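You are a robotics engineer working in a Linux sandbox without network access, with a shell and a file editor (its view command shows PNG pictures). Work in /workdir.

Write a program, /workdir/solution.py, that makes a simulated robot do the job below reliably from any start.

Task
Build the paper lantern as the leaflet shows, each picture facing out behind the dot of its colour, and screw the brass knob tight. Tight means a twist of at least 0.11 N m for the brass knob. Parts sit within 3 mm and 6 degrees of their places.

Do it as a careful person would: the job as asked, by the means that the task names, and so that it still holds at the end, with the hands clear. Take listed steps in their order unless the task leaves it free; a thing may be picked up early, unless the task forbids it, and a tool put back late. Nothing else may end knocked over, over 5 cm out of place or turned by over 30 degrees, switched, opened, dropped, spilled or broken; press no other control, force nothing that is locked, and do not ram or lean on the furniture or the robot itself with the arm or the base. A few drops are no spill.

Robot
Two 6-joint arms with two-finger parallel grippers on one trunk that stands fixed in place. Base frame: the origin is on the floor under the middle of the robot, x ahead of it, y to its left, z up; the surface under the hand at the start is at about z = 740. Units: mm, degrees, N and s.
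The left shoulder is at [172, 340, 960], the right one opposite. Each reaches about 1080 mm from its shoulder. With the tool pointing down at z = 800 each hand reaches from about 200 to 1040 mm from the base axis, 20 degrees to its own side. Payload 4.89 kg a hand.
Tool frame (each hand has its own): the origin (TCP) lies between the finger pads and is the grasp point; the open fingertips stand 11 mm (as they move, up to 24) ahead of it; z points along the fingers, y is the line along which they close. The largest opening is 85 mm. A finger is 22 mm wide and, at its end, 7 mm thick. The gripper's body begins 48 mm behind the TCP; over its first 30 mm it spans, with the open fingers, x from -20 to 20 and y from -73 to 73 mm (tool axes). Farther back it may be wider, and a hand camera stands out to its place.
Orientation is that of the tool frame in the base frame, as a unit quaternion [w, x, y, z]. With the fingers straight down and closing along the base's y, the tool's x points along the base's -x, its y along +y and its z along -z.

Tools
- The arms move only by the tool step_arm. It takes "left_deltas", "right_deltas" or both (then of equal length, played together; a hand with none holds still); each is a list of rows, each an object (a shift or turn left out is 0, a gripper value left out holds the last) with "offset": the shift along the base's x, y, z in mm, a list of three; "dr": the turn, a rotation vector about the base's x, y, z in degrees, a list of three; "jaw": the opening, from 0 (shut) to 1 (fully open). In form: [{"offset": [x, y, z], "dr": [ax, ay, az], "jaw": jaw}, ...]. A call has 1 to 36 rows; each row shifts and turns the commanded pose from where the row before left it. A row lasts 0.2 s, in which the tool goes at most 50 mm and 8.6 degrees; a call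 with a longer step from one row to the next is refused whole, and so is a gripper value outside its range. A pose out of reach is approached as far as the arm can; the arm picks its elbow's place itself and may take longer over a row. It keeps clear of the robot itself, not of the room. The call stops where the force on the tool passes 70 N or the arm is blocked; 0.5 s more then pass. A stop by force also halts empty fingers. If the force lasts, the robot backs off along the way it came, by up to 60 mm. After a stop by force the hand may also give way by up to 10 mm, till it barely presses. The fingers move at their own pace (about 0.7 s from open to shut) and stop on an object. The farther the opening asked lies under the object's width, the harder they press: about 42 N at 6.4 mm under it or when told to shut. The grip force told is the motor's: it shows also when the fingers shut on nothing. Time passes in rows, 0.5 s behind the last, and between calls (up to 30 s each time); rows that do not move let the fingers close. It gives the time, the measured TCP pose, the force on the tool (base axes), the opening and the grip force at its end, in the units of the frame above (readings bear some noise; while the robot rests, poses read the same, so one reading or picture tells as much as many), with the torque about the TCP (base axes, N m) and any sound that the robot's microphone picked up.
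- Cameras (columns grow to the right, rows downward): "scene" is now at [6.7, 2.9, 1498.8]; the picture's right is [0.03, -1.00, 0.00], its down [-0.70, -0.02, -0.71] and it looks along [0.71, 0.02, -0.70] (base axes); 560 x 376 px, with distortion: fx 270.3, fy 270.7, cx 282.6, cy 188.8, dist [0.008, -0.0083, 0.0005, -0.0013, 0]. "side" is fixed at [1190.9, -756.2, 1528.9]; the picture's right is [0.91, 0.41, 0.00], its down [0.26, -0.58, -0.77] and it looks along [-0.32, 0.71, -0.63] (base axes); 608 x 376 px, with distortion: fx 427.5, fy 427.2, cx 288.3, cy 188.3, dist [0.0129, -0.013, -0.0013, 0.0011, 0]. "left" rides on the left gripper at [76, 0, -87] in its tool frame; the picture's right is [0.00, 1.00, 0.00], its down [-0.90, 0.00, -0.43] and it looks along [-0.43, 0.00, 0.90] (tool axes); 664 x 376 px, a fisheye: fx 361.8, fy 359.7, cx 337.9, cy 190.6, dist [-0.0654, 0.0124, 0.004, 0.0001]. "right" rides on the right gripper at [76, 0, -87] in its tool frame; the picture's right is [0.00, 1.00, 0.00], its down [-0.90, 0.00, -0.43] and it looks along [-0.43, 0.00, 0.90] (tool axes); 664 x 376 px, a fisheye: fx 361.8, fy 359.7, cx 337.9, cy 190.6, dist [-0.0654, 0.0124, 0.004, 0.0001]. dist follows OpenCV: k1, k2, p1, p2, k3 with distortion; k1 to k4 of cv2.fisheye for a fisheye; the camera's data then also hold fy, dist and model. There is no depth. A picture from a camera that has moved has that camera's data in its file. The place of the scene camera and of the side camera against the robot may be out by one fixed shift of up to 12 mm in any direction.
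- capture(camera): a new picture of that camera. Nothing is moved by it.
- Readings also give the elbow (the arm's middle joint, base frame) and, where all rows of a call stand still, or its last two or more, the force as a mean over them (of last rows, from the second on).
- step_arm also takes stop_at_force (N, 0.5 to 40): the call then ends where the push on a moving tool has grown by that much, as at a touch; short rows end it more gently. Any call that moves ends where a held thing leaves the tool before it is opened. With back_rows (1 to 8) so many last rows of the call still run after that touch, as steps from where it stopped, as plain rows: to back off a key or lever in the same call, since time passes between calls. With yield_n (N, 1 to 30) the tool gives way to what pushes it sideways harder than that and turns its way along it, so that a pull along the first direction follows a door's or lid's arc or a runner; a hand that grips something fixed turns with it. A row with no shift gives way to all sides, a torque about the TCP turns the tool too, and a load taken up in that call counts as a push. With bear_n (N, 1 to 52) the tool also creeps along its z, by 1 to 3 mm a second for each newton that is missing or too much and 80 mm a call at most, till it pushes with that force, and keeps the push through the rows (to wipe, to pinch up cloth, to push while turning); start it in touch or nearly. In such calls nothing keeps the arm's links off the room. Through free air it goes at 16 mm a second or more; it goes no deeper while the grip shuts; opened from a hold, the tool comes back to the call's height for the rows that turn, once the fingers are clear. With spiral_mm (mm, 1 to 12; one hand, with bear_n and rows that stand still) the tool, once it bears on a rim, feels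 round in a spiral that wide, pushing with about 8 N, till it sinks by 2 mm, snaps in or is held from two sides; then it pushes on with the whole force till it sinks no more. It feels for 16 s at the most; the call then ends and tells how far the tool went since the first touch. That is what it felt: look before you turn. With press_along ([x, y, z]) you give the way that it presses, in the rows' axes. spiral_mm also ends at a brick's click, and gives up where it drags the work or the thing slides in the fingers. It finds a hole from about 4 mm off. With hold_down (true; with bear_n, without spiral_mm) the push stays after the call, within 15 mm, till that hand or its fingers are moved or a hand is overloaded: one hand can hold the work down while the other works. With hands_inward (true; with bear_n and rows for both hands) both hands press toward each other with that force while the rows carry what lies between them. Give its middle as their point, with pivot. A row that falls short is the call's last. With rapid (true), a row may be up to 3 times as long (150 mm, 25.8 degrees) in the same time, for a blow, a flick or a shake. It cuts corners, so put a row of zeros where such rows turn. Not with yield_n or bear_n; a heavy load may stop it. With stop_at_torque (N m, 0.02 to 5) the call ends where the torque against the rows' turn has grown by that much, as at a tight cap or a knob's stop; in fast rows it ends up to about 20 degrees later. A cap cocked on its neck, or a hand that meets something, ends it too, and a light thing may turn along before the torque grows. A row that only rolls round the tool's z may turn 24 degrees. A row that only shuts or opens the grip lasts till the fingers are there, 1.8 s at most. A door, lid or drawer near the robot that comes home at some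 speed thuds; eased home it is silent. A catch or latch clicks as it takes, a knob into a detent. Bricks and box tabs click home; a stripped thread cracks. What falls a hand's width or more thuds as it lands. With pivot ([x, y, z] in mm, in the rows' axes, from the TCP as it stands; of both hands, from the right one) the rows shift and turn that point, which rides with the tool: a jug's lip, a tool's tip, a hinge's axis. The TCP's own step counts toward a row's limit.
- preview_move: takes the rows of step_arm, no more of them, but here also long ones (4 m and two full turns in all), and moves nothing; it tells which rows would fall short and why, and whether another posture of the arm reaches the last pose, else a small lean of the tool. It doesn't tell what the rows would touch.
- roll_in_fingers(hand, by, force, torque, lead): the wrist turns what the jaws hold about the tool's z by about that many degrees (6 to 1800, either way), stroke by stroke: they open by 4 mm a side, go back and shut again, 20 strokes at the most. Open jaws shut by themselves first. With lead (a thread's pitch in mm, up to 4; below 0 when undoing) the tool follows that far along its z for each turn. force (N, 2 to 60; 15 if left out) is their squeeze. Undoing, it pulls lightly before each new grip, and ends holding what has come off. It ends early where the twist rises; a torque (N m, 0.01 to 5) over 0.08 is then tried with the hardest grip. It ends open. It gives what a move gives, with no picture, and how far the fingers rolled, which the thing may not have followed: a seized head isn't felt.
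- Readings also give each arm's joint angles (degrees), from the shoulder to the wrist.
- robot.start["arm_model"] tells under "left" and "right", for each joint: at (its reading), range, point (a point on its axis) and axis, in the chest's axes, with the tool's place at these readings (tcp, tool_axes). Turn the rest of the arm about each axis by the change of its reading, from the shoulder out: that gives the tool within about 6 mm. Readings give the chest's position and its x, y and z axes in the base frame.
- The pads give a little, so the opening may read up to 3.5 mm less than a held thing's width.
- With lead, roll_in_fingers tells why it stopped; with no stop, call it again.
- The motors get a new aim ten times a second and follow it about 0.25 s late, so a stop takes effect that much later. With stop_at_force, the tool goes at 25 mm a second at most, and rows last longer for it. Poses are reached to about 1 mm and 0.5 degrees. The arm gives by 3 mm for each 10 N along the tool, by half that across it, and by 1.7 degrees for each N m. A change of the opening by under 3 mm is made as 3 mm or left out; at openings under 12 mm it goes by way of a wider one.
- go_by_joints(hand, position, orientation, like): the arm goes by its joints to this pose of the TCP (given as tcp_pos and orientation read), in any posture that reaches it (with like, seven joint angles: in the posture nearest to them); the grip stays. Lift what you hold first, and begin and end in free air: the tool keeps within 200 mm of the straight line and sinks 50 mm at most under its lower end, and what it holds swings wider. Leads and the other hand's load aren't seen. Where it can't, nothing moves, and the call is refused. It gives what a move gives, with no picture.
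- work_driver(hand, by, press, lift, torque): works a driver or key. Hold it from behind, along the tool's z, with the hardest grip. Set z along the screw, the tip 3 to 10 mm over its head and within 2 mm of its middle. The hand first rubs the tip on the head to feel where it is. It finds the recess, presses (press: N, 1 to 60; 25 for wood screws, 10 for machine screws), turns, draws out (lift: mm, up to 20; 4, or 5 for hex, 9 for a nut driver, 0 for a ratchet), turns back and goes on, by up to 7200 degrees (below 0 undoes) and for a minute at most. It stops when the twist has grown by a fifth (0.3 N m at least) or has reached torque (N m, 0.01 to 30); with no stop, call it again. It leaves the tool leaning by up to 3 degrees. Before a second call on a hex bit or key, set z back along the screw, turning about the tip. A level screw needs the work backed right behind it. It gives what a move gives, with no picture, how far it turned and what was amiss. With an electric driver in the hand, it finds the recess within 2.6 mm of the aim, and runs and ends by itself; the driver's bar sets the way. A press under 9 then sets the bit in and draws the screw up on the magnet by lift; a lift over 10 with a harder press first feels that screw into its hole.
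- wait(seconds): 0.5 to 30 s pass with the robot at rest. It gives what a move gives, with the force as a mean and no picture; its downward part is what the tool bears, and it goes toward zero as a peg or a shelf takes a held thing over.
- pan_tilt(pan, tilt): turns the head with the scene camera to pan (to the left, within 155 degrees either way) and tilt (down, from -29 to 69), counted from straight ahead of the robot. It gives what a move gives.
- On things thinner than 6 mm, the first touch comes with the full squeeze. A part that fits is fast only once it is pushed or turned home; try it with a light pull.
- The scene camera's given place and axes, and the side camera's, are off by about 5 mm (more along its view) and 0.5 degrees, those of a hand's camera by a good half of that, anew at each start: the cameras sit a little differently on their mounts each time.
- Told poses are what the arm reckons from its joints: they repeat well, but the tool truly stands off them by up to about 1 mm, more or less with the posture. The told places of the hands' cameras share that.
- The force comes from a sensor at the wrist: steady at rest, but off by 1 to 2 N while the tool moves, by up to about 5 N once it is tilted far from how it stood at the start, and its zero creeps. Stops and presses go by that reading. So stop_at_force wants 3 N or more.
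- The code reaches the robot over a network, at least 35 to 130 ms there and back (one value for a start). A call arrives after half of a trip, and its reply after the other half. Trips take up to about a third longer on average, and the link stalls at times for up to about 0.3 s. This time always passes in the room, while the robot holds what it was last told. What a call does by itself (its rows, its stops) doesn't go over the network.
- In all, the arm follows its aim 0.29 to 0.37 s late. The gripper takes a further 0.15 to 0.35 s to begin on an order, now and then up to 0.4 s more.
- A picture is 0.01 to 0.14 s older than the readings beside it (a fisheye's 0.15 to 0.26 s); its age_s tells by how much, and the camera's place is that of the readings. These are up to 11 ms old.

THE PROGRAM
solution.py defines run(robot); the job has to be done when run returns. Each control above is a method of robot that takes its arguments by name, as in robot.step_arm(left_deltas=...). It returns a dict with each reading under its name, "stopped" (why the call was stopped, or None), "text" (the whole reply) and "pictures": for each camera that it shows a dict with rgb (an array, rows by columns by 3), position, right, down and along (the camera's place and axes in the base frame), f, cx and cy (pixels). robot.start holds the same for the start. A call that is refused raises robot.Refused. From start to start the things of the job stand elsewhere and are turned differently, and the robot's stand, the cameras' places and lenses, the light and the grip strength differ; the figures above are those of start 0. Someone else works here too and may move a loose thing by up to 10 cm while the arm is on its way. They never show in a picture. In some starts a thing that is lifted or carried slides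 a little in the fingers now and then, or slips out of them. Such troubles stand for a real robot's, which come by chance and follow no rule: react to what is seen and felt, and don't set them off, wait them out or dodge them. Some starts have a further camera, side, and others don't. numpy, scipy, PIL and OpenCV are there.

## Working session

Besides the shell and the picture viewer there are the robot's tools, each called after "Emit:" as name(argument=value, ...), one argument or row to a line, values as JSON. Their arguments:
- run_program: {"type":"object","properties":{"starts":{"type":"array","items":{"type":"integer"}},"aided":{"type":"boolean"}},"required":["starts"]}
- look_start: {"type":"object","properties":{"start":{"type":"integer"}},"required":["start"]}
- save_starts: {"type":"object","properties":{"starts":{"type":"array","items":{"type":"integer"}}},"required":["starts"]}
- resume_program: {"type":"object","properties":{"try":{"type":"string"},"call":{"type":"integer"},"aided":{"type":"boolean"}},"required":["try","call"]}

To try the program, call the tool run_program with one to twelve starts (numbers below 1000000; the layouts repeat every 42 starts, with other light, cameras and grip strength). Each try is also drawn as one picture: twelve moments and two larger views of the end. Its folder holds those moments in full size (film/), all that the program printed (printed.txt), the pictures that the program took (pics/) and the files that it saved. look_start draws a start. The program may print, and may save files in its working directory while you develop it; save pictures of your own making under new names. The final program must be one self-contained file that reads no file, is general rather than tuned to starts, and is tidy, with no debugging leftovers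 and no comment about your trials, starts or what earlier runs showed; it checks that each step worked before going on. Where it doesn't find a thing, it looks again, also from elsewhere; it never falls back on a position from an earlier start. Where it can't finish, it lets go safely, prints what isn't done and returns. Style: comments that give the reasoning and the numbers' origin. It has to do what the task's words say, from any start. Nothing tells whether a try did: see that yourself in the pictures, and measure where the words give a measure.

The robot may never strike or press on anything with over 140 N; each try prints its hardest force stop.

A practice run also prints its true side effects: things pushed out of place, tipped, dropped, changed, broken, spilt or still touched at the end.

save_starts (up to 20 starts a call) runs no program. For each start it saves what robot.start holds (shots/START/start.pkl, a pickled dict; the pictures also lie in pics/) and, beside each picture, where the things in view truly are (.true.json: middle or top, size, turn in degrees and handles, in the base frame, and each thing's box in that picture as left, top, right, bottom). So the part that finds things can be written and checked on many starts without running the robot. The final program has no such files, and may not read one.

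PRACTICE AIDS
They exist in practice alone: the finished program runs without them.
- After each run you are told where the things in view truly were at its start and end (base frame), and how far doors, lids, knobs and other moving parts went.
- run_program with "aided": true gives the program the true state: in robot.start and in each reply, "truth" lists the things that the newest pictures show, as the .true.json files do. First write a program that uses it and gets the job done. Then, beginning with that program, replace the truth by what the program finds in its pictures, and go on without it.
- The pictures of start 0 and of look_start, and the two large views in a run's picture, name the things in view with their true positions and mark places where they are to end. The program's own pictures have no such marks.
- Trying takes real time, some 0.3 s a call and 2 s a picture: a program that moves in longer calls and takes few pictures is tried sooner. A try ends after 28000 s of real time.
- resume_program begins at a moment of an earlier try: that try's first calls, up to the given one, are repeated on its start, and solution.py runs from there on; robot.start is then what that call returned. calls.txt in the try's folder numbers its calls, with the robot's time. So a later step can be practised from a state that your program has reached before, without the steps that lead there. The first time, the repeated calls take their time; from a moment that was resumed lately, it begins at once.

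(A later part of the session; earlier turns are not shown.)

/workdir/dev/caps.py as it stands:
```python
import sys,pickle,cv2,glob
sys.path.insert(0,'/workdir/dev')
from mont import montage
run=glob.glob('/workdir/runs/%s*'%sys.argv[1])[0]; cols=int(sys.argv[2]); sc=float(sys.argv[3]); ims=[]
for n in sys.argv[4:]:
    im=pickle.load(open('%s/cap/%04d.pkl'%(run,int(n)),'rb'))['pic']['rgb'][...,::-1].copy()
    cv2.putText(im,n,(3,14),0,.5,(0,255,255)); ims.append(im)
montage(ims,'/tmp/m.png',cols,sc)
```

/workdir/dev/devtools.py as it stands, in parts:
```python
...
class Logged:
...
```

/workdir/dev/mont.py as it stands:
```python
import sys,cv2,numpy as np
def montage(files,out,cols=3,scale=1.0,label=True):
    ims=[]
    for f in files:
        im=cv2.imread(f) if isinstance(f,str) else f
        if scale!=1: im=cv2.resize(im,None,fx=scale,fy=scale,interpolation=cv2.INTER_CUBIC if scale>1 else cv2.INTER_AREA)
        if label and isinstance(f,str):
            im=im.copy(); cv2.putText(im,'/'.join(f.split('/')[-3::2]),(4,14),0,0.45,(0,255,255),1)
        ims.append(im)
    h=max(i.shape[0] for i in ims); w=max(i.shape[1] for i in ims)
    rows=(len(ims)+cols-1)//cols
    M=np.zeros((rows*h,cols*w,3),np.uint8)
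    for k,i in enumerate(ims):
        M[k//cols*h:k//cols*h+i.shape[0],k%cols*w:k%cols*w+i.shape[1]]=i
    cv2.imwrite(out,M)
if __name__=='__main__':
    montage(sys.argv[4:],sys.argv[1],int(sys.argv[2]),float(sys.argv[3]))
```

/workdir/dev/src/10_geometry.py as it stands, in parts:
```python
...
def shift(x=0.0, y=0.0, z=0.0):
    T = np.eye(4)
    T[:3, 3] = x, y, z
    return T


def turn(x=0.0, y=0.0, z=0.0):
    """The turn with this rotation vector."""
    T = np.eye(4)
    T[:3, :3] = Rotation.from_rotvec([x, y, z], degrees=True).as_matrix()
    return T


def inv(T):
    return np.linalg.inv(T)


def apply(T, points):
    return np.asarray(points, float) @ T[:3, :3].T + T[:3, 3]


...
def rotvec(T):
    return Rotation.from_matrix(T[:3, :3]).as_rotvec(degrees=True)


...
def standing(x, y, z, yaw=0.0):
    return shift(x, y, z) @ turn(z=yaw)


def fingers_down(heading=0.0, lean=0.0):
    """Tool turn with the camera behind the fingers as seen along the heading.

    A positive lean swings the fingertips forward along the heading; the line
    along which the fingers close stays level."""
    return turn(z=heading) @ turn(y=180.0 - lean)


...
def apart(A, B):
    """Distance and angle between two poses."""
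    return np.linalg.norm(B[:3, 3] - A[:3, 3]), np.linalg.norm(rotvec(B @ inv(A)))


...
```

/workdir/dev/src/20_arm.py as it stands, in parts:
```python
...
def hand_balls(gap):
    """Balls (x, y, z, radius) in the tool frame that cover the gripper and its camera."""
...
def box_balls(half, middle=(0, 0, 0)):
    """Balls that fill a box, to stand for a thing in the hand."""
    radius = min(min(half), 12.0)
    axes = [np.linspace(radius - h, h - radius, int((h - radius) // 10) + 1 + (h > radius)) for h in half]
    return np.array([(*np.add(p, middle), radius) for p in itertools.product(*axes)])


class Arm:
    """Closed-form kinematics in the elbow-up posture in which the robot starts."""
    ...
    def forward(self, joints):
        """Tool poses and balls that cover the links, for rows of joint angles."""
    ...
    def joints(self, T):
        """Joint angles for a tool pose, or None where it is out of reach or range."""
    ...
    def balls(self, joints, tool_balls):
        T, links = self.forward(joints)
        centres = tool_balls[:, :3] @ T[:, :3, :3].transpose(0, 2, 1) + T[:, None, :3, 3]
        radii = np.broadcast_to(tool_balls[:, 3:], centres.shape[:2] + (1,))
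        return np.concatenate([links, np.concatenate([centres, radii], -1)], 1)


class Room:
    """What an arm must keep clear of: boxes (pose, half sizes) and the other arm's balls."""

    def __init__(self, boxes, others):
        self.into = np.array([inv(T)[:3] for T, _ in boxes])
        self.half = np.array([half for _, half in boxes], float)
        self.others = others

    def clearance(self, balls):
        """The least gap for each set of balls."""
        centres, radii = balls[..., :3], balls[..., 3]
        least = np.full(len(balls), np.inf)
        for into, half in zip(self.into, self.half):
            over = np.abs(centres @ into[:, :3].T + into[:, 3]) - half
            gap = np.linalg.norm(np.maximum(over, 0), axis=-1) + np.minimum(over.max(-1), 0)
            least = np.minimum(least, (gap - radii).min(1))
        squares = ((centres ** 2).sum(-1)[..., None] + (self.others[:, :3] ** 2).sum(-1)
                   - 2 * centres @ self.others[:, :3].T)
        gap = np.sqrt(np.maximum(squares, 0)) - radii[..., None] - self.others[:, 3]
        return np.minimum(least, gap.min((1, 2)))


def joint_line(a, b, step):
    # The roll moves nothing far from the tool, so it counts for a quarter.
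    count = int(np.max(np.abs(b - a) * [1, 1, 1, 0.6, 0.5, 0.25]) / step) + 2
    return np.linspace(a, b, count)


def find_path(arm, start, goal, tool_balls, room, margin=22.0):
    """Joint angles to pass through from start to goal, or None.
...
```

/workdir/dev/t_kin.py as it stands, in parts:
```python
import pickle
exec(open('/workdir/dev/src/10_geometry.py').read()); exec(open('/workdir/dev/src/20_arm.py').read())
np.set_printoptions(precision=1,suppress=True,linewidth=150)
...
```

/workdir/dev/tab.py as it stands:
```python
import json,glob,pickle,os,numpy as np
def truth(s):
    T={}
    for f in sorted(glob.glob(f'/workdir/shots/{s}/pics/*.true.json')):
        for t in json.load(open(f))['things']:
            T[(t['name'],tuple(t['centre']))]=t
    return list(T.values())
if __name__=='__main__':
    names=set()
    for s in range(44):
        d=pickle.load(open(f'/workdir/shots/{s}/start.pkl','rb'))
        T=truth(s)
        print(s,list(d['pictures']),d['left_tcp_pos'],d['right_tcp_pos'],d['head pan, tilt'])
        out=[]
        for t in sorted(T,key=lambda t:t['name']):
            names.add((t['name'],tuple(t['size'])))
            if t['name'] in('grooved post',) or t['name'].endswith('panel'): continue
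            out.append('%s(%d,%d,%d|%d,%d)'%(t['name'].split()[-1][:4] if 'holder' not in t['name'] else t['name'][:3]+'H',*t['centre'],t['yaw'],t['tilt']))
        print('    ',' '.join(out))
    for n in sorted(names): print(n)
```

```bash
cd /workdir/dev; python3 - <<'E'
s=open('src/20_arm.py').read()
a=s.index('class Room:'); b=s.index('def joint_line')
s=s[:a]+'''class Room:
    """What an arm must keep clear of: solids (pose, half sizes, round or not) and the other arm's balls."""

    def __init__(self, solids, others):
        self.solids = [(inv(T), np.array(half, float), is_round) for T, half, is_round in solids]
        self.others = others

    def clearance(self, balls):
        """The least gap for each set of balls."""
        centres, radii = balls[..., :3], balls[..., 3]
        squares = ((centres ** 2).sum(-1)[..., None] + (self.others[:, :3] ** 2).sum(-1)
                   - 2 * centres @ self.others[:, :3].T)
        gap = (np.sqrt(np.maximum(squares, 0)) - self.others[:, 3]).min(-1)
        for into, half, is_round in self.solids:
            gap = np.minimum(gap, distance_to_solid(apply(into, centres), half, is_round))
        return (gap - radii).min(1)


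def distance_to_solid(points, half, is_round):
    """From points in its own frame to a box or an upright cylinder; below 0 inside."""
    over = np.abs(points) - half
    if is_round:
        over = np.stack([np.hypot(points[..., 0], points[..., 1]) - half[0], over[..., 2]], -1)
    return np.sqrt((np.maximum(over, 0) ** 2).sum(-1)) + np.minimum(over.max(-1), 0)


'''+s[b:]
open('src/20_arm.py','w').write(s)
E
cat > exp_common.py <<'E'
import sys; sys.path.insert(0,'/workdir/dev')
exec(open('/workdir/dev/src/10_geometry.py').read()); exec(open('/workdir/dev/src/20_arm.py').read())
from devtools import Logged
from tab import truth as shot_truth
np.set_printoptions(precision=1,suppress=True,linewidth=150)
def box(T,half,z0): return (T@shift(z=z0+half[2]),half,False)
class H:
    solids=[]
    def __init__(s,robot,name): s.robot=robot; s.name=name; s.arm=Arm(name); s.load=np.zeros((0,4))
    def pose(s):
        r=s.robot.last; q=r[s.name+'_orientation']; T=shift(*r[s.name+'_tcp_pos']); T[:3,:3]=Rotation.from_quat([*q[1:],q[0]]).as_matrix(); return T
    def q(s): return np.delete(s.robot.last[s.name+'_joint angles'],2)
    def rows(s,rows,**kw): return s.robot.step_arm(**{s.name+'_deltas':rows},**kw)
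    def play(s,poses,step=45,settle=2,jaw=None,**kw):
        rows=[]; A=s.pose()
        for B in poses:
            d,a=apart(A,B); n=int(max(d/step,a/8))+1
            rows+=[dict(offset=list((B[:3,3]-A[:3,3])/n),dr=list(rotvec(B@inv(A))/n)) for _ in range(n)]; A=B
        rows+=[{} for _ in range(settle)]
        if jaw is not None: rows[0]['jaw']=jaw/85
        for k in range(0,len(rows),36):
            r=s.rows(rows[k:k+36],**kw)
            if r['stopped']: break
        return r
    def to(s,T,**kw): return s.play([T],**kw)
    def fine(s,T):
        for k in range(3):
            d,a=apart(s.pose(),T)
            if d<0.25 and a<0.15: break
            s.to(T,step=10)
    def by(s,x=0,y=0,z=0,**kw): return s.play([shift(x,y,z)@s.pose()],**kw)
    def go(s,T,**kw):
        other=Arm('left' if s.name=='right' else 'right')
        room=Room(H.solids+[(shift(700,0,640),(900,900,100),False)],other.balls(np.delete(s.robot.last[other.name+'_joint angles'],2),hand_balls(85))[0])
        way=find_path(s.arm,s.q(),s.arm.joints(T),np.r_[hand_balls(s.robot.last[s.name+'_finger_gap']),s.load],room); assert way is not None
        poses=[]; a=s.q()
        for b in way:
            A,B=s.arm.forward([a,b])[0]; n=int(max(np.abs(b-a).max()/7,apart(A,B)[0]/40,apart(A,B)[1]/7.5))+2
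            poses+=list(s.arm.forward(np.linspace(a,b,n))[0][1:]); a=b
        return s.play(poses[:-1]+[T],**kw)
    def jaw(s,mm): return s.rows([dict(jaw=mm/85)])
    def snap(s): return s.robot.capture(camera=s.name)
    def tell(s,*names,near=None):
        for t in s.robot.seen:
            if any(n in t['name'] for n in names) and (near is None or np.hypot(*(np.array(t['centre'][:2])-near))<90): print('   TRUE',t['name'],t['centre'],t['yaw'],t['tilt'],{k:v for k,v in t.items() if k not in('name','centre','yaw','tilt','size','box','foot_top_z')} or '')
def best(h,poses,gs):
    c=[]
    for G in gs:
        q=[h.arm.joints(T@G) for T in poses]
        if all(a is not None for a in q): c.append((sum(abs(a[5]) for a in q),len(c),G))
    return min(c)[2]
def held(G,half,mid):
    b=box_balls(half,mid); b[:,:3]=apply(inv(G),b[:,:3]); return b
E
cat > ../solution.py <<'E'
exec(open('/workdir/dev/exp_common.py').read())
def run(robot):
    robot=Logged(robot); L,R=H(robot,'left'),H(robot,'right')
    B=standing(750,-50,0,90); c=B[:2,3]
    H.solids=[box(standing(401,-86,0,90),(210,96,133),740),box(standing(555,382,0,79),(22,100,69),740),box(standing(624,-333,0,88),(108,24,57),740),box(standing(717,-470,0,87),(108,24,57),740),box(B,(28,28,42),740),box(B,(66,66,9),740)]
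    posts=[(629,368,79),(579,377.4,-11),(530,387,-101),(481,396.4,-11)]
    for k,(x,y,yaw) in enumerate(posts):
        S=standing(x,y,0,yaw); D=B@turn(z=90*k)@shift(-48,-48,0)
        G=best(L,[S,shift(z=30)@D],[shift(z=862)@fingers_down(a) for a in (0,90,180,270)])
        L.go(shift(z=60)@S@G,jaw=40); 
        if k<2: L.snap()
        L.to(S@G,step=20); L.jaw(5)
        if k<2: L.snap()
        L.by(z=30,step=8); L.by(z=120); L.load=held(G,(9,9,65),(0,0,812))
        off=[(0,0),(1,0),(0,2),(-2.5,0)][k]
        L.go(shift(*off,25)@D@G); L.fine(shift(*off,16)@D@G); L.snap(); L.tell('grooved',near=c)
        L.by(z=-19,step=1,stop_at_force=8)
        L.rows([{}]*8,bear_n=25); L.snap(); L.tell('grooved',near=c)
        L.jaw(36); L.by(z=70); L.load=np.zeros((0,4)); H.solids.append(box(D,(9,9,65),747))
    L.snap(); L.tell('grooved',near=c)
    L.go(standing(400,300,1120)@fingers_down())
    for k,(x,y,yaw,a) in enumerate([(714,-524,87,180),(626,-279,88,270),(622,-387,88,90),(720,-416,87,0)]):
        S=standing(x,y,0,yaw); D=B@turn(z=a)@shift(0,-48,12); n=['green','purple','red','yellow'][k]
        G=best(R,[S,shift(z=130)@D],[shift(z=856)@fingers_down(a) for a in (0,180)])
        R.go(shift(z=50)@S@G,jaw=30); R.snap()
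        R.to(S@G,step=20); R.jaw(0); R.snap()
        R.by(z=35,step=8); R.by(z=100); R.load=held(G,(42,2,54),(0,0,800))
        R.go(shift(z=128)@D@G); R.fine(shift(z=123)@D@G); R.snap(); R.tell(n)
        R.by(z=-25,step=1.5,stop_at_force=6); R.snap()
        R.to(shift(z=8)@D@G,step=5,stop_at_force=10)
        R.to(shift(z=-3)@D@G,step=1.5,stop_at_force=8)
        R.rows([{}]*5,bear_n=12); R.snap(); R.tell(n)
        R.jaw(20); R.by(z=70); R.load=np.zeros((0,4))
    R.snap(); R.tell('panel','grooved',near=c)
E
```

```text
(no output)
```

Emit:
resume_program(
  try="runs/007_start1",
  call=38,
  aided=true,
)

```text
start 1: the program ran to its end; ended at 322 s after 147 calls; force stops 0; side effects: none; picture: runs/009_start1/film.png
truly, at the start (base frame, mm): battery candle middle [641.0, -157.0, 765.0], turned 63.0 degrees; frosted glass chimney middle [563.0, 135.0, 773.0], turned -43.0 degrees; grooved post middle [629.0, 368.0, 812.0], turned 79.0 degrees; grooved post middle [579.0, 377.0, 812.0], turned -11.0 degrees; grooved post middle [530.0, 387.0, 812.0], turned -101.0 degrees; grooved post middle [481.0, 396.0, 812.0], turned -11.0 degrees; yellow ginkgo panel middle [720.0, -416.0, 800.0], turned 87.0 degrees; red maple panel middle [622.0, -387.0, 800.0], turned 88.0 degrees; green bamboo panel middle [714.0, -524.0, 800.0], turned 87.0 degrees; purple violet panel middle [626.0, -279.0, 800.0], turned 88.0 degrees; top frame middle [784.0, -239.0, 745.0], turned -8.0 degrees; lantern lid middle [877.0, 287.0, 757.0], turned 98.0 degrees; brass knob middle [773.0, 138.0, 751.0], turned -155.0 degrees; panel holder middle [624.0, -333.0, 754.0], turned 88.0 degrees; leaflet middle [401.0, -86.0, 873.0], turned 90.0 degrees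; post holder middle [555.0, 382.0, 749.0], turned 79.0 degrees
truly, at the end (base frame, mm): battery candle middle [750.0, -50.0, 783.0], turned 63.0 degrees; frosted glass chimney middle [750.0, -50.0, 791.0], turned -43.0 degrees; grooved post middle [873.0, -98.0, 756.0], turned 91.0 degrees; grooved post middle [807.0, -6.0, 814.0], turned -180.0 degrees; grooved post middle [696.0, -2.0, 813.0], turned -90.0 degrees; grooved post middle [723.0, -100.0, 767.0], turned 100.0 degrees; yellow ginkgo panel middle [796.0, -50.0, 812.0], turned 91.0 degrees; red maple panel middle [750.0, -3.0, 814.0], turned 178.0 degrees; green bamboo panel middle [607.0, -49.0, 742.0], turned -88.0 degrees; purple violet panel middle [825.0, -154.0, 765.0], turned 47.0 degrees; top frame middle [784.0, -239.0, 745.0], turned -8.0 degrees; lantern lid middle [877.0, 287.0, 757.0], turned 98.0 degrees; brass knob middle [773.0, 138.0, 751.0], turned -155.0 degrees; iron lantern base middle [750.0, -50.0, 753.0], turned 90.0 degrees; panel holder middle [624.0, -333.0, 754.0], turned 88.0 degrees; leaflet middle [404.0, -79.0, 873.0], turned 89.0 degrees
est press of base, trunk or arm so far:37 N
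#131 capture right
#132 t=294  right_deltas=7 rows -> [720.3, -415.8, 891.2] F[-1.2, -0.5, 0.2] T[0.08, -0.16, 0.0] gap 3.9/39.1  hardest press of base, trunk or arm so far:37 N
#133 t=296  right_deltas=5 rows -> [720.3, -415.8, 991.3] F[-0.9, -0.1, 0.6] T[0.02, -0.13, 0.0] gap 3.9/39.3  hardest press of base, trunk or arm so far:37 N
#134 t=299  right_deltas=13 rows -> [798.1, -50.2, 995.6] F[-0.5, -0.7, -0.2] T[0.1, -0.08, 0.0] gap 3.9/39.7  hardest press of base, trunk or arm so far:37 N
#135 t=301  right_deltas=3 rows -> [798.0, -50.2, 990.2] F[-2.1, -0.5, 0.6] T[0.08, -0.3, 0.01] gap 3.9/39.5  hardest press of base, trunk or arm so far:37 N
#136 t=302  right_deltas=3 rows -> [798.0, -50.0, 991.3] F[-1.8, -0.3, 1.3] T[0.06, -0.24, 0.01] gap 3.9/39.2  hardest press of base, trunk or arm so far:37 N
#137 t=303  right_deltas=3 rows -> [797.9, -50.0, 991.3] F[-1.5, -0.1, 0.9] T[0.01, -0.2, 0.02] gap 3.9/39.2  hardest press of base, trunk or arm so far:37 N
#138 capture right
   TRUE yellow ginkgo panel [798.0, -50.0, 936.0] 90.0 0 
#139 t=308  right_deltas=19 rows stop_at_force=6 -> [798.0, -50.1, 965.9] F[-1.0, -0.1, 1.0] T[0.01, -0.1, 0.03] gap 3.9/39.4  hardest press of base, trunk or arm so far:37 N
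#140 capture right
#141 t=313  right_deltas=20 rows stop_at_force=10 -> [796.3, -50.0, 877.0] F[-6.7, -0.7, 5.8] T[0.22, 0.56, 0.25] gap 4.5/38.9  heard:thud hardest press of base, trunk or arm so far:37 N
#142 t=316  right_deltas=11 rows stop_at_force=8 -> [796.2, -49.1, 867.6] F[-10.2, 1.1, 9.9] T[0.05, 0.77, 0.42] gap 5.7/40.6  hardest press of base, trunk or arm so far:37 N
#143 t=318  right_deltas=5 rows bear_n=12 -> [796.7, -49.1, 867.5] F[-9.8, 1.9, 12.2] T[0.04, 0.81, 0.41] gap 5.7/40.1  hardest press of base, trunk or arm so far:37 N
#144 capture right
   TRUE yellow ginkgo panel [793.0, -50.0, 812.0] 91.0 5 
#145 t=320  right_deltas=1 rows -> [794.5, -49.0, 867.6] F[-1.0, -0.2, 1.1] T[0.02, -0.15, 0.03] gap 20.1/0.0  hardest press of base, trunk or arm so far:37 N
#146 t=322  right_deltas=4 rows -> [799.8, -50.2, 933.0] F[-0.7, 0.2, 0.2] T[-0.04, -0.1, -0.01] gap 20.1/0.0  hardest press of base, trunk or arm so far:37 N
#147 capture right
   TRUE grooved post [807.0, -6.0, 814.0] -180.0 10 
   TRUE grooved post [696.0, -2.0, 813.0] -90.0 5 
   TRUE grooved post [723.0, -100.0, 767.0] 100.0 90 
   TRUE yellow ginkgo panel [796.0, -50.0, 812.0] 91.0 9 
   TRUE red maple panel [750.0, -3.0, 814.0] 178.0 3
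```

```bash
cd /workdir; sed 's/_deltas=/ /; s/the force on the tool changed.*got/TOUCH/; s/hardest press of base, trunk or arm so far/HP/' runs/009_start1/printed.txt | grep -v capture | head -75 | cut -c1-250
```

```text
#1 t=56  left 13 rows -> [629.1, 367.6, 921.3] F[-0.4, -0.4, -0.3] T[0.07, -0.05, 0.01] gap 39.9/0.0  
#3 t=58  left 5 rows -> [628.8, 367.4, 862.2] F[0.1, -0.1, 0.2] T[0.02, 0.03, 0.02] gap 39.9/0.1  
#4 t=60  left 1 rows -> [628.9, 367.6, 862.3] F[0.3, 0.3, 0.1] T[0.06, 0.04, 0.01] gap 18.0/42.6  
#6 t=62  left 6 rows -> [629.1, 367.4, 891.8] F[-0.1, -0.1, -1.0] T[0.02, -0.02, 0.0] gap 18.0/42.4  
#7 t=64  left 5 rows -> [629.0, 367.6, 1012.4] F[0.4, 0.2, -0.4] T[-0.03, 0.06, 0.0] gap 18.0/43.0  
#8 t=68  left 18 rows -> [797.5, -98.0, 886.8] F[0.0, -0.2, -0.1] T[0.02, 0.0, 0.01] gap 18.0/42.8  
#9 t=69  left 3 rows -> [798.2, -98.3, 878.1] F[0.3, 0.1, 0.3] T[-0.02, 0.04, 0.01] gap 18.0/42.4  
#10 t=71  left 3 rows -> [798.2, -98.2, 878.0] F[0.1, 0.1, 0.2] T[-0.01, 0.02, 0.01] gap 18.0/43.2  
#11 t=72  left 3 rows -> [798.2, -96.9, 877.9] F[0.0, 0.0, -0.5] T[-0.01, -0.01, 0.02] gap 18.0/43.3  
   TRUE grooved post [797.0, -97.0, 828.0] 90.0 1 
#13 t=75  left 22 rows stop_at_force=8 -> [798.0, -96.9, 873.2] F[0.3, 0.1, 0.3] T[-0.03, 0.02, 0.01] gap 18.0/42.8 stopped in row 12 (left hand): TOUCH 
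#14 t=78  left 8 rows bear_n=25 -> [797.6, -96.9, 873.2] F[-0.7, 0.7, 25.4] T[0.16, 0.29, 0.01] gap 18.0/43.1  
   TRUE grooved post [797.0, -97.0, 823.0] 90.0 1 
#16 t=80  left 1 rows -> [798.0, -96.9, 873.0] F[-0.2, -0.3, 0.0] T[0.04, -0.02, 0.01] gap 36.0/0.1  
#17 t=81  left 4 rows -> [797.1, -95.6, 933.0] F[-0.1, 0.2, -0.5] T[-0.03, -0.02, 0.01] gap 36.0/0.0  the left upper arm leant on something, up to 37 N: HP:37 N
#18 t=86  left 18 rows -> [579.2, 375.6, 918.0] F[0.2, 0.1, -0.2] T[0.0, 0.03, 0.02] gap 39.9/0.1  the left upper arm leant on something, up to 37 N: HP:37 N
#20 t=88  left 5 rows -> [579.8, 377.5, 861.6] F[0.0, 0.2, 0.4] T[-0.04, 0.0, 0.02] gap 39.9/0.0  HP:37 N
#21 t=89  left 1 rows -> [579.8, 377.5, 861.7] F[-0.1, 0.3, 0.9] T[-0.04, 0.03, 0.01] gap 18.0/42.9  HP:37 N
#23 t=91  left 6 rows -> [579.7, 377.3, 891.9] F[0.0, 0.4, -0.6] T[-0.06, 0.0, -0.01] gap 18.0/42.3  HP:37 N
#24 t=93  left 5 rows -> [579.1, 377.4, 1012.0] F[0.7, 0.1, -0.4] T[-0.03, 0.09, 0.0] gap 18.0/43.1  HP:37 N
#25 t=99  left 26 rows -> [799.0, -2.2, 886.8] F[0.3, 0.0, 0.3] T[-0.01, 0.05, 0.0] gap 18.0/43.1  HP:37 N
#26 t=100  left 3 rows -> [799.0, -2.1, 878.6] F[-0.2, 0.4, 0.2] T[-0.07, -0.02, 0.02] gap 18.0/43.3  HP:37 N
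#27 t=102  left 3 rows -> [799.1, -2.2, 877.5] F[0.1, 0.3, 0.0] T[-0.07, 0.02, 0.02] gap 18.0/42.8  HP:37 N
#28 t=103  left 3 rows -> [799.2, -1.1, 878.6] F[-0.1, -0.1, -0.1] T[0.0, -0.01, 0.01] gap 18.0/42.8  HP:37 N
   TRUE grooved post [798.0, -98.0, 812.0] 90.0 0 
   TRUE grooved post [799.0, -2.0, 829.0] -180.0 0 
#30 t=108  left 22 rows stop_at_force=8 -> [798.7, -1.2, 862.0] F[-1.6, 0.3, 3.8] T[0.0, 0.18, 0.01] gap 18.0/42.7  HP:37 N
#31 t=111  left 8 rows bear_n=25 -> [798.8, -1.7, 861.9] F[-4.9, 2.1, 23.5] T[0.14, 0.4, 0.0] gap 18.0/42.9  HP:37 N
   TRUE grooved post [798.0, -98.0, 812.0] 90.0 0 
   TRUE grooved post [799.0, -2.0, 812.0] -180.0 0 
#33 t=113  left 1 rows -> [799.3, -1.7, 861.9] F[0.3, -0.1, 0.4] T[0.0, 0.04, 0.01] gap 36.0/0.1  HP:37 N
#34 t=114  left 4 rows -> [799.1, -1.6, 918.5] F[-0.1, 0.3, -0.4] T[-0.05, -0.02, -0.01] gap 36.0/0.1  HP:37 N
#35 t=118  left 14 rows -> [530.1, 386.9, 921.7] F[0.5, 0.1, -0.1] T[-0.02, 0.08, 0.01] gap 39.9/0.1  HP:37 N
#36 t=120  left 5 rows -> [530.1, 386.9, 862.1] F[-0.2, 0.5, 0.1] T[-0.09, -0.02, 0.01] gap 39.9/0.0  HP:37 N
#37 t=122  left 1 rows -> [530.1, 386.9, 862.2] F[-0.3, 0.5, 0.2] T[-0.06, -0.05, 0.01] gap 18.0/42.8  HP:37 N
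#38 t=124  left 6 rows -> [530.4, 387.0, 892.3] F[0.2, -0.1, -1.0] T[0.0, 0.03, 0.0] gap 18.0/42.9  HP:37 N
#39 t=125  left 5 rows -> [529.9, 386.8, 1012.1] F[-0.2, 0.3, -0.7] T[-0.06, -0.02, 0.0] gap 18.0/42.4  HP:37 N
#40 t=129  left 14 rows -> [702.1, -0.2, 886.8] F[0.3, 0.4, -0.1] T[-0.07, 0.06, 0.01] gap 18.0/42.7  HP:37 N
#41 t=130  left 3 rows -> [702.3, 0.1, 878.0] F[-0.3, 0.3, 0.1] T[-0.06, -0.04, 0.0] gap 18.0/42.5  HP:37 N
#42 t=132  left 3 rows -> [702.5, 0.1, 878.0] F[-0.1, 0.2, -0.2] T[-0.04, -0.01, 0.01] gap 18.0/42.7  HP:37 N
#43 t=133  left 3 rows -> [701.2, 0.2, 878.0] F[-0.1, 0.0, -0.7] T[-0.01, -0.01, 0.01] gap 18.0/42.3  HP:37 N
   TRUE grooved post [798.0, -98.0, 812.0] 90.0 0 
   TRUE grooved post [798.0, -2.0, 812.0] -180.0 0 
   TRUE grooved post [701.0, 0.0, 828.0] -90.0 0 
#45 t=136  left 22 rows stop_at_force=8 -> [701.5, 0.1, 873.2] F[-0.4, 0.1, 0.9] T[0.01, -0.04, 0.01] gap 18.0/42.8 stopped in row 12 (left hand): TOUCH HP:37 N
#46 t=138  left 8 rows bear_n=25 -> [702.0, -0.8, 861.6] F[-3.6, -0.7, 22.3] T[0.11, 0.08, 0.04] gap 18.0/42.6  HP:37 N
   TRUE grooved post [798.0, -98.0, 812.0] 90.0 0 
   TRUE grooved post [798.0, -2.0, 812.0] -180.0 0 
   TRUE grooved post [702.0, -1.0, 812.0] -90.0 1 
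#48 t=141  left 1 rows -> [702.0, -0.7, 861.6] F[-0.3, 0.1, 0.2] T[-0.02, -0.05, 0.0] gap 36.0/0.0  HP:37 N
#49 t=142  left 4 rows -> [701.8, 0.4, 920.5] F[-0.1, 0.1, -0.8] T[-0.02, -0.01, -0.01] gap 36.0/0.0  HP:37 N
#50 t=146  left 15 rows -> [480.7, 396.3, 922.3] F[0.1, -0.1, -0.1] T[0.02, 0.01, 0.01] gap 39.9/0.1  HP:37 N
#51 t=148  left 6 rows -> [481.0, 396.8, 861.8] F[0.0, -0.1, 0.3] T[0.0, 0.01, 0.0] gap 39.9/0.0  HP:37 N
#52 t=149  left 1 rows -> [481.0, 396.8, 861.8] F[0.0, 0.2, 0.5] T[-0.02, -0.01, 0.0] gap 18.0/43.0  HP:37 N
#53 t=151  left 6 rows -> [481.3, 396.2, 891.9] F[-0.2, -0.3, -0.5] T[0.02, -0.03, 0.0] gap 18.0/43.1  HP:37 N
#54 t=153  left 5 rows -> [481.3, 396.2, 1011.6] F[-0.1, -0.2, -0.9] T[0.02, 0.0, 0.0] gap 18.0/42.5  HP:37 N
#55 t=159  left 25 rows -> [699.5, -98.1, 887.0] F[0.1, 0.2, -0.1] T[-0.04, 0.01, 0.02] gap 18.0/43.1  HP:37 N
#56 t=160  left 3 rows -> [699.6, -98.2, 878.1] F[-0.4, 0.3, 0.1] T[-0.05, -0.05, 0.01] gap 18.0/42.9  HP:37 N
#57 t=162  left 3 rows -> [699.6, -98.3, 878.1] F[0.2, 0.1, -0.1] T[-0.02, 0.02, 0.01] gap 18.0/42.9  HP:37 N
#58 t=163  left 3 rows -> [699.5, -97.0, 878.3] F[0.2, -0.4, 0.0] T[0.04, 0.02, 0.0] gap 18.0/42.7  HP:37 N
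   TRUE grooved post [798.0, -98.0, 812.0] 90.0 0 
   TRUE grooved post [798.0, -2.0, 812.0] -180.0 0 
   TRUE grooved post [702.0, -2.0, 812.0] -90.0 0 
   TRUE grooved post [699.0, -98.0, 828.0] 0.0 0 
#60 t=166  left 22 rows stop_at_force=8 -> [699.6, -97.1, 873.0] F[-0.2, -0.2, 0.7] T[0.03, -0.03, 0.01] gap 18.0/42.9 stopped in row 12 (left hand): TOUCH HP:37 N
#61 t=168  left 8 rows bear_n=25 -> [700.4, -97.3, 872.9] F[-0.8, 2.0, 24.0] T[0.19, 0.21, 0.0] gap 18.0/42.7  HP:37 N
   TRUE grooved post [798.0, -98.0, 812.0] 90.0 0 
   TRUE grooved post [798.0, -2.0, 812.0] -180.0 0 
   TRUE grooved post [702.0, -2.0, 812.0] -90.0 0 
   TRUE grooved post [700.0, -98.0, 823.0] 0.0 1 
#63 t=171  left 1 rows -> [700.3, -97.3, 872.9] F[0.0, -0.2, 0.2] T[0.02, 0.0, 0.01] gap 36.0/0.1  HP:37 N
#64 t=172  left 4 rows -> [699.8, -97.4, 929.5] F[-0.2, 0.2, -1.1] T[-0.04, -0.01, -0.01] gap 36.0/0.0  HP:37 N
   TRUE grooved post [803.0, -98.0, 813.0] 90.0 5 
   TRUE grooved post [798.0, -2.0, 812.0] -180.0 0 
   TRUE grooved post [702.0, -2.0, 812.0] -90.0 0 
```

```bash
cd /workdir; sed 's/_deltas=/ /; s/the force on the tool changed.*got/TOUCH/; s/hardest press of base, trunk or arm so far:37 N//' runs/009_start1/printed.txt | grep -v capture | sed -n '77,122p' | cut -c1-190
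cat > /tmp/t.py <<'E'
exec(open('/workdir/dev/exp_common.py').read())
A=Arm('left'); Lf=standing(401,-86,740,90)
board=(Lf@shift(0,-23,134)@turn(x=-29.5),(210,3,151),False)
for z in (862,873,887,933,960):
    q=A.joints(standing(798,-98,z)@fingers_down(0)); b=A.balls(q,hand_balls(36))[0]
    d=distance_to_solid(apply(inv(board[0]),b[:,:3]),np.array(board[1]),False)-b[:,3]; print(z,q,d.min().round(1),d.argmin(),b[d.argmin()])
E
python3 /tmp/t.py;python3 dev/caps.py 009 3 0.8 12 29 2 $(grep -A1 "F.*gap 3.9" runs/009_start1/printed.txt | grep capture | sed 's/#//;s/ .*//' | sed -n '9,11p')
```

```text
#66 t=177  left 20 rows -> [399.4, 299.8, 1120.4] F[0.4, -0.5, 0.2] T[0.07, 0.05, 0.01] gap 36.0/0.1  
#67 t=181  right 15 rows -> [714.4, -524.3, 905.5] F[-1.4, -0.6, 1.0] T[0.09, -0.19, 0.01] gap 30.0/0.1  
#69 t=183  right 5 rows -> [714.2, -523.9, 857.0] F[-1.5, 0.0, 0.8] T[0.02, -0.21, 0.02] gap 30.0/0.1  
#70 t=185  right 1 rows -> [714.1, -523.9, 857.0] F[-1.9, 0.3, 0.8] T[-0.03, -0.17, 0.01] gap 3.9/39.2  
#72 t=187  right 7 rows -> [713.9, -523.9, 891.7] F[-1.3, -0.3, 0.2] T[0.05, -0.17, -0.01] gap 3.9/39.1  
#73 t=189  right 5 rows -> [714.1, -524.1, 992.0] F[-0.7, -0.5, -0.7] T[0.08, -0.11, 0.0] gap 3.9/39.1  
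#74 t=195  right 28 rows -> [702.1, -50.1, 995.5] F[-0.7, -0.8, 1.0] T[0.12, -0.12, 0.01] gap 3.9/39.1  
#75 t=196  right 3 rows -> [701.9, -50.0, 990.8] F[-1.3, 0.1, 0.1] T[-0.01, -0.19, 0.02] gap 3.9/39.3  
#76 t=198  right 3 rows -> [701.9, -50.1, 990.9] F[0.0, -0.1, 0.2] T[0.02, 0.01, 0.01] gap 3.9/38.9  
#77 t=199  right 3 rows -> [701.9, -50.1, 990.9] F[-0.2, -0.6, 0.5] T[0.1, -0.02, 0.02] gap 3.9/39.2  
   TRUE green bamboo panel [702.0, -48.0, 934.0] -90.0 0 
#79 t=204  right 19 rows stop_at_force=6 -> [702.2, -50.0, 965.4] F[-1.4, 0.6, 0.6] T[-0.07, -0.2, 0.01] gap 3.9/39.0  
#81 t=208  right 20 rows stop_at_force=10 -> [701.6, -48.9, 881.6] F[-2.7, -0.3, 1.9] T[0.03, -0.28, -0.08] gap 4.5/39.2 stopped in row 20 (right hand): TOUCH 
#82 t=210  right 14 rows stop_at_force=8 -> [701.5, -49.0, 881.5] F[-1.9, 0.3, 2.3] T[0.03, -0.15, -0.08] gap 4.5/39.2 stopped in row 6 (right hand): TOUCH 
#83 t=212  right 5 rows bear_n=12 -> [701.6, -48.7, 880.7] F[-2.9, -0.3, 11.2] T[-0.06, 0.03, -0.19] gap 4.5/39.1  
   TRUE green bamboo panel [701.0, -47.0, 824.0] -91.0 1 
#85 t=214  right 1 rows -> [701.5, -48.7, 880.8] F[-0.9, -0.6, 0.8] T[0.1, -0.14, 0.02] gap 20.1/0.0  
#86 t=215  right 4 rows -> [701.8, -49.5, 945.7] F[-1.3, 0.0, -0.1] T[0.0, -0.17, -0.02] gap 20.1/0.0  
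#87 t=218  right 9 rows -> [626.3, -279.0, 905.3] F[-0.5, -0.4, 0.1] T[0.07, -0.06, 0.01] gap 30.0/0.1  
#89 t=220  right 5 rows -> [626.0, -279.0, 857.1] F[-0.9, -0.4, 0.6] T[0.07, -0.12, 0.02] gap 30.0/0.1  
#90 t=221  right 1 rows -> [626.0, -279.0, 857.1] F[-0.7, -0.6, 0.8] T[0.09, -0.12, 0.0] gap 3.9/39.0  
#92 t=224  right 7 rows -> [626.1, -278.9, 891.7] F[-1.6, -0.3, 0.4] T[0.05, -0.23, -0.02] gap 3.9/38.6  
#93 t=225  right 5 rows -> [625.8, -279.0, 991.7] F[-1.4, -0.1, -0.4] T[0.03, -0.19, 0.0] gap 3.9/38.6  
#94 t=230  right 17 rows -> [750.4, -97.7, 995.5] F[-0.5, -1.0, -0.1] T[0.15, -0.09, 0.02] gap 3.9/38.9  
#95 t=231  right 3 rows -> [750.0, -98.2, 991.0] F[-0.9, -0.5, 0.3] T[0.09, -0.12, 0.03] gap 3.9/39.2  
#96 t=232  right 3 rows -> [750.0, -98.3, 991.0] F[-1.1, -0.4, 0.2] T[0.05, -0.15, 0.02] gap 3.9/39.3  
#97 t=234  right 3 rows -> [750.0, -98.3, 991.0] F[-1.4, -0.5, 0.2] T[0.08, -0.21, 0.02] gap 3.9/39.6  
   TRUE purple violet panel [749.0, -97.0, 934.0] -1.0 0 
#99 t=238  right 19 rows stop_at_force=6 -> [750.1, -97.3, 965.8] F[-1.2, -0.1, 1.3] T[0.03, -0.18, 0.02] gap 3.9/38.7  
#101 t=241  right 20 rows stop_at_force=10 -> [750.3, -97.5, 929.4] F[-0.5, -0.2, 0.8] T[0.04, -0.02, 0.01] gap 3.9/39.4 stopped in row 11 (right hand): TOUCH 
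#102 t=248  right 36 rows stop_at_force=8 -> [750.0, -97.1, 890.2] F[-0.8, -0.2, 1.5] T[0.02, -0.02, 0.01] gap 3.9/38.8 stopped in row 31 (right hand): TOUCH 
#103 t=250  right 5 rows bear_n=12 -> [750.6, -97.4, 890.1] F[0.3, -1.2, 12.9] T[0.1, 0.22, 0.01] gap 3.9/38.8  
   TRUE purple violet panel [753.0, -96.0, 834.0] 0.0 6 
#105 t=251  right 1 rows -> [750.6, -97.4, 890.1] F[-0.4, -0.8, 0.9] T[0.12, -0.07, 0.02] gap 20.1/0.1  
#106 t=253  right 4 rows -> [749.7, -98.1, 954.6] F[-0.3, -0.7, 0.4] T[0.09, -0.04, -0.02] gap 20.1/0.0  
#107 t=257  right 15 rows -> [622.0, -386.3, 905.9] F[-0.5, -0.5, 0.8] T[0.11, -0.06, 0.0] gap 30.0/0.1  
#109 t=258  right 5 rows -> [621.8, -387.1, 856.0] F[-0.4, -0.4, 1.0] T[0.07, -0.05, 0.01] gap 30.0/0.1  
#110 t=260  right 1 rows -> [621.9, -387.1, 856.1] F[-0.7, -0.5, 0.9] T[0.08, -0.1, 0.03] gap 3.9/39.1  
#112 t=262  right 7 rows -> [622.0, -387.0, 891.3] F[-1.0, -0.7, 0.1] T[0.1, -0.14, -0.01] gap 3.9/39.1  
#113 t=264  right 5 rows -> [621.8, -387.0, 990.9] F[-1.0, -0.8, 0.1] T[0.12, -0.16, 0.0] gap 3.9/39.3  
#114 t=268  right 15 rows -> [750.1, -1.7, 996.5] F[-0.9, -0.4, 0.3] T[0.06, -0.14, 0.02] gap 3.9/39.2  
#115 t=269  right 3 rows -> [749.7, -2.1, 991.4] F[-0.8, -0.3, 0.9] T[0.04, -0.12, 0.03] gap 3.9/39.1  
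#116 t=271  right 3 rows -> [749.8, -2.0, 990.4] F[-0.5, -0.5, 0.9] T[0.06, -0.07, 0.02] gap 3.9/39.0  
#117 t=272  right 3 rows -> [750.8, -2.1, 991.3] F[-0.7, -0.8, 0.6] T[0.12, -0.09, 0.01] gap 3.9/39.4  
   TRUE red maple panel [751.0, -1.0, 935.0] 180.0 0 
#119 t=275  right 19 rows stop_at_force=6 -> [750.9, -1.7, 978.2] F[-0.8, 0.0, 1.9] T[0.0, -0.13, 0.02] gap 3.9/38.7 stopped in row 13 (right hand): TOUCH 
862 [26.5 70.1 20.  90.1 90.  26.5] 37.8 8 [ 356.   118.1 1104.6   60. ]
873 [26.5 70.2 18.3 88.4 90.  26.5] 37.4 8 [ 356.1  118.  1104.2   60. ]
887 [26.5 70.5 15.6 86.1 90.  26.5] 35.2 8 [ 356.8  117.7 1102.    60. ]AttributeError: 'NoneType' object has no attribute 'radians'

The above exception was the direct cause of the following exception:

Traceback (most recent call last):
  File "/tmp/t.py", line 5, in <module>
    q=A.joints(standing(798,-98,z)@fingers_down(0)); b=A.balls(q,hand_balls(36))[0]
                                                       ~~~~~~~^^^^^^^^^^^^^^^^^^
  File "<string>", line 95, in balls
  File "<string>", line 53, in forward
TypeError: loop of ufunc does not support argument 0 of type NoneType which has no callable radians method
```

View /tmp/m.png

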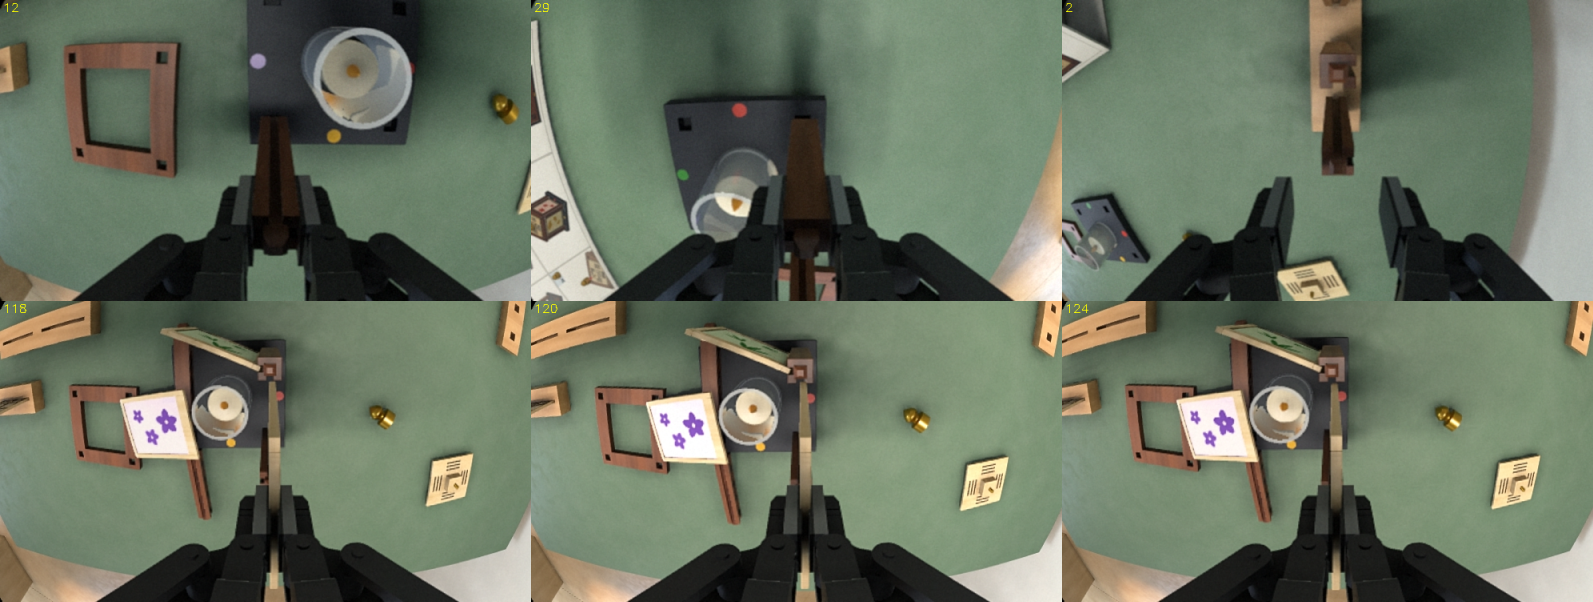

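```bash
cd /workdir/dev; cat > ../solution.py <<'E'
exec(open('/workdir/dev/exp_common.py').read())
def run(robot):
    robot=Logged(robot,False); L,R=H(robot,'left'),H(robot,'right')
    B=standing(750,-50,0,90); c=B[:2,3]
    for d in (0.2,0.2,0.2,0.2,0.2,-0.3,-0.3,-0.3,0.5,0.5,-0.5,0.7,-0.7,1,-1,1.5,-1.5):
        p=L.pose()[:3,3]; L.rows([dict(offset=[d,0,0]),{},{}]); print(d,L.pose()[:3,3]-p,end='; ')
    print()
    for d in (0.2,0.2,0.2,0.2,0.2,-0.3,-0.3,-0.3,0.5,0.5,-0.5):
        p=L.pose()[:3,3]; L.rows([dict(offset=[d-3,3,3]),dict(offset=[3,-3,-3]),{},{}]); print(d,L.pose()[:3,3]-p,end='; ')
    print()
    H.solids=[box(standing(401,-86,0,90),(210,96,133),740),box(standing(555,382,0,79),(22,100,69),740),box(standing(624,-333,0,88),(108,24,57),740),box(standing(717,-470,0,87),(108,24,57),740),box(B,(28,28,42),740),box(B,(66,66,9),740)]
    posts=[(629,368,79),(579,377.4,-11),(530,387,-101),(481,396.4,-11)]
    for k,(x,y,yaw) in enumerate(posts):
        S=standing(x,y,0,yaw); D=B@turn(z=90*k)@shift(-48,-48,0)
        G=best(L,[S,shift(z=70)@D],[shift(z=862)@fingers_down(a,15*(k==0)) for a in (0,90,180,270)])
        L.go(shift(z=60)@S@G,jaw=40); L.to(S@G,step=20); L.jaw(5)
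        L.by(z=30,step=8); L.by(z=120); L.load=held(G,(9,9,65),(0,0,812))
        off=[(0,0),(2.5,0),(-2,3),(0,0)][k]
        robot.verbose=True
        L.go(shift(*off,25)@D@G); L.to(shift(*off,14)@D@G); L.snap(); L.tell('grooved',near=c)
        L.by(z=-17,step=1,stop_at_force=5)
        r=L.rows([{}]*8,bear_n=15,spiral_mm=5,press_along=[0,0,-1]); L.snap(); L.tell('grooved',near=c)
        L.jaw(36); L.rows([dict(offset=[0,0,30])]*2+[{},{}]); L.load=np.zeros((0,4)); H.solids.append(box(D,(9,9,65),747)); robot.verbose=False
    L.snap(); L.tell('grooved',near=c)
    L.go(standing(400,300,1120)@fingers_down())
    for k,(x,y,yaw,a) in enumerate([(714,-524,87,180),(626,-279,88,270),(622,-387,88,90),(720,-416,87,0)]):
        S=standing(x,y,0,yaw); D=B@turn(z=a)@shift(0,-48,12); n=['green','purple','red','yellow'][k]
        G=best(R,[S,shift(z=130)@D],[shift(z=856)@fingers_down(a) for a in (0,180)])
        R.go(shift(z=50)@S@G,jaw=30); R.to(S@G,step=20); R.jaw(0)
        R.by(z=35,step=8); R.by(z=100); R.load=held(G,(42,2,54),(0,0,800))
        robot.verbose=True
        R.go(shift(z=128)@D@G); R.to(shift(z=122)@D@G); R.snap(); R.tell(n)
        R.by(z=-25,step=1.5,stop_at_force=6); R.snap()
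        R.to(shift(z=8)@D@G,step=5,stop_at_force=10)
        R.to(shift(z=-3)@D@G,step=1.5,stop_at_force=8); R.snap(); R.tell(n)
        robot.verbose=False
        R.jaw(20); R.by(z=70); R.load=np.zeros((0,4))
    R.snap(); R.tell('panel','grooved',near=c)
E
cat > pr.sh <<'E'
#!/bin/bash
sed 's/_deltas=/ /; s/the force on the tool changed.*got/TOUCH/; s/hardest press of base, trunk or arm so far/HP/; s/stopped in row/row/' /workdir/runs/$1*/printed.txt | grep -v '^#[0-9]* capture' | cut -c1-${2:-260}
E
chmod +x pr.sh
```

```text
(no output)
```

Emit:
resume_program(
  try="runs/007_start1",
  call=38,
  aided=true,
)

```text
start 1: the program ran to its end; ended at 360 s after 143 calls; force stops 0; side effects: none; picture: runs/010_start1/film.png
truly, at the start (base frame, mm): battery candle middle [641.0, -157.0, 765.0], turned 63.0 degrees; frosted glass chimney middle [563.0, 135.0, 773.0], turned -43.0 degrees; grooved post middle [629.0, 368.0, 812.0], turned 79.0 degrees; grooved post middle [579.0, 377.0, 812.0], turned -11.0 degrees; grooved post middle [530.0, 387.0, 812.0], turned -101.0 degrees; grooved post middle [481.0, 396.0, 812.0], turned -11.0 degrees; yellow ginkgo panel middle [720.0, -416.0, 800.0], turned 87.0 degrees; red maple panel middle [622.0, -387.0, 800.0], turned 88.0 degrees; green bamboo panel middle [714.0, -524.0, 800.0], turned 87.0 degrees; purple violet panel middle [626.0, -279.0, 800.0], turned 88.0 degrees; top frame middle [784.0, -239.0, 745.0], turned -8.0 degrees; lantern lid middle [877.0, 287.0, 757.0], turned 98.0 degrees; brass knob middle [773.0, 138.0, 751.0], turned -155.0 degrees; panel holder middle [624.0, -333.0, 754.0], turned 88.0 degrees; leaflet middle [401.0, -86.0, 873.0], turned 90.0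 degrees; post holder middle [555.0, 382.0, 749.0], turned 79.0 degrees
truly, at the end (base frame, mm): battery candle middle [750.0, -50.0, 783.0], turned 63.0 degrees; frosted glass chimney middle [750.0, -50.0, 791.0], turned -43.0 degrees; grooved post middle [798.0, -103.0, 813.0], turned 90.0 degrees; grooved post middle [803.0, 0.0, 813.0], turned 180.0 degrees; grooved post middle [697.0, -2.0, 813.0], turned -90.0 degrees; grooved post middle [699.0, -102.0, 813.0], turned 0.0 degrees; yellow ginkgo panel middle [794.0, -65.0, 894.0], turned 98.0 degrees; red maple panel middle [739.0, -1.0, 889.0], turned -180.0 degrees; green bamboo panel middle [698.0, -49.0, 812.0], turned -89.0 degrees; purple violet panel middle [750.0, -102.0, 812.0], turned -1.0 degrees; top frame middle [784.0, -239.0, 745.0], turned -8.0 degrees; lantern lid middle [877.0, 287.0, 757.0], turned 98.0 degrees; brass knob middle [773.0, 138.0, 751.0], turned -155.0 degrees; iron lantern base middle [750.0, -50.0, 753.0], turned 90.0 degrees; post holder middle [555.0, 382.0, 749.0], turned 79.0 degrees; panel holder middle [624.0, -333.0, 754.0], turned 88.0 degrees
ce on the tool changed by as much as was asked; the commanded pose now lies on the row's line, as far along as the tool got 
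#122 capture right
#123 t=329  right_deltas=23 rows stop_at_force=10 -> [751.3, -2.2, 976.7] F[-0.9, -0.5, 0.7] T[0.07, -0.12, 0.01] gap 3.9/39.4 stopped in row 3 (right hand): the force on the tool changed by as much as was asked; the commanded pose now lies on the row's line, as far along as the tool got 
#124 t=331  right_deltas=36 rows stop_at_force=8 -> [750.8, -2.0, 976.7] F[-1.3, 0.0, 2.2] T[0.02, -0.21, 0.01] gap 3.9/39.2 stopped in row 5 (right hand): the force on the tool changed by as much as was asked; the commanded pose now lies on the row's line, as far along as the tool got 
#125 capture right
   TRUE red maple panel [753.0, -1.0, 921.0] -180.0 2 
#133 t=350  right_deltas=13 rows -> [797.1, -49.7, 995.8] F[-1.0, -0.6, 0.8] T[0.09, -0.14, 0.0] gap 3.9/38.5  
#134 t=351  right_deltas=3 rows -> [798.6, -50.0, 990.2] F[-1.9, 0.2, 0.3] T[-0.03, -0.28, 0.01] gap 3.9/38.9  
#135 capture right
   TRUE yellow ginkgo panel [798.0, -50.0, 935.0] 90.0 0 
#136 t=354  right_deltas=19 rows stop_at_force=6 -> [798.8, -49.9, 977.9] F[-1.2, -0.5, 1.5] T[0.07, -0.15, 0.02] gap 3.9/38.4 stopped in row 12 (right hand): the force on the tool changed by as much as was asked; the commanded pose now lies on the row's line, as far along as the tool got 
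#137 capture right
#138 t=356  right_deltas=23 rows stop_at_force=10 -> [798.9, -50.3, 976.8] F[-1.7, -0.4, 0.6] T[0.07, -0.23, 0.01] gap 3.9/39.2 stopped in row 3 (right hand): the force on the tool changed by as much as was asked; the commanded pose now lies on the row's line, as far along as the tool got 
#139 t=357  right_deltas=36 rows stop_at_force=8 -> [799.0, -50.5, 976.5] F[-0.9, -0.6, 2.0] T[0.1, -0.08, 0.01] gap 3.9/38.9 stopped in row 6 (right hand): the force on the tool changed by as much as was asked; the commanded pose now lies on the row's line, as far along as the tool got 
#140 capture right
   TRUE yellow ginkgo panel [799.0, -49.0, 922.0] 90.0 2 
   TRUE grooved post [798.0, -103.0, 813.0] 90.0 5 
   TRUE grooved post [803.0, 0.0, 813.0] 180.0 5 
   TRUE grooved post [697.0, -2.0, 813.0] -90.0 5 
   TRUE grooved post [699.0, -102.0, 813.0] 0.0 4 
   TRUE yellow ginkgo panel [794.0, -65.0, 894.0] 98.0 37 
   TRUE red maple panel [739.0, -1.0, 889.0] -180.0 36 
   TRUE green bamboo panel [698.0, -49.0, 812.0] -89.0 4 
   TRUE purple violet panel [750.0, -102.0, 812.0] -1.0 4
```

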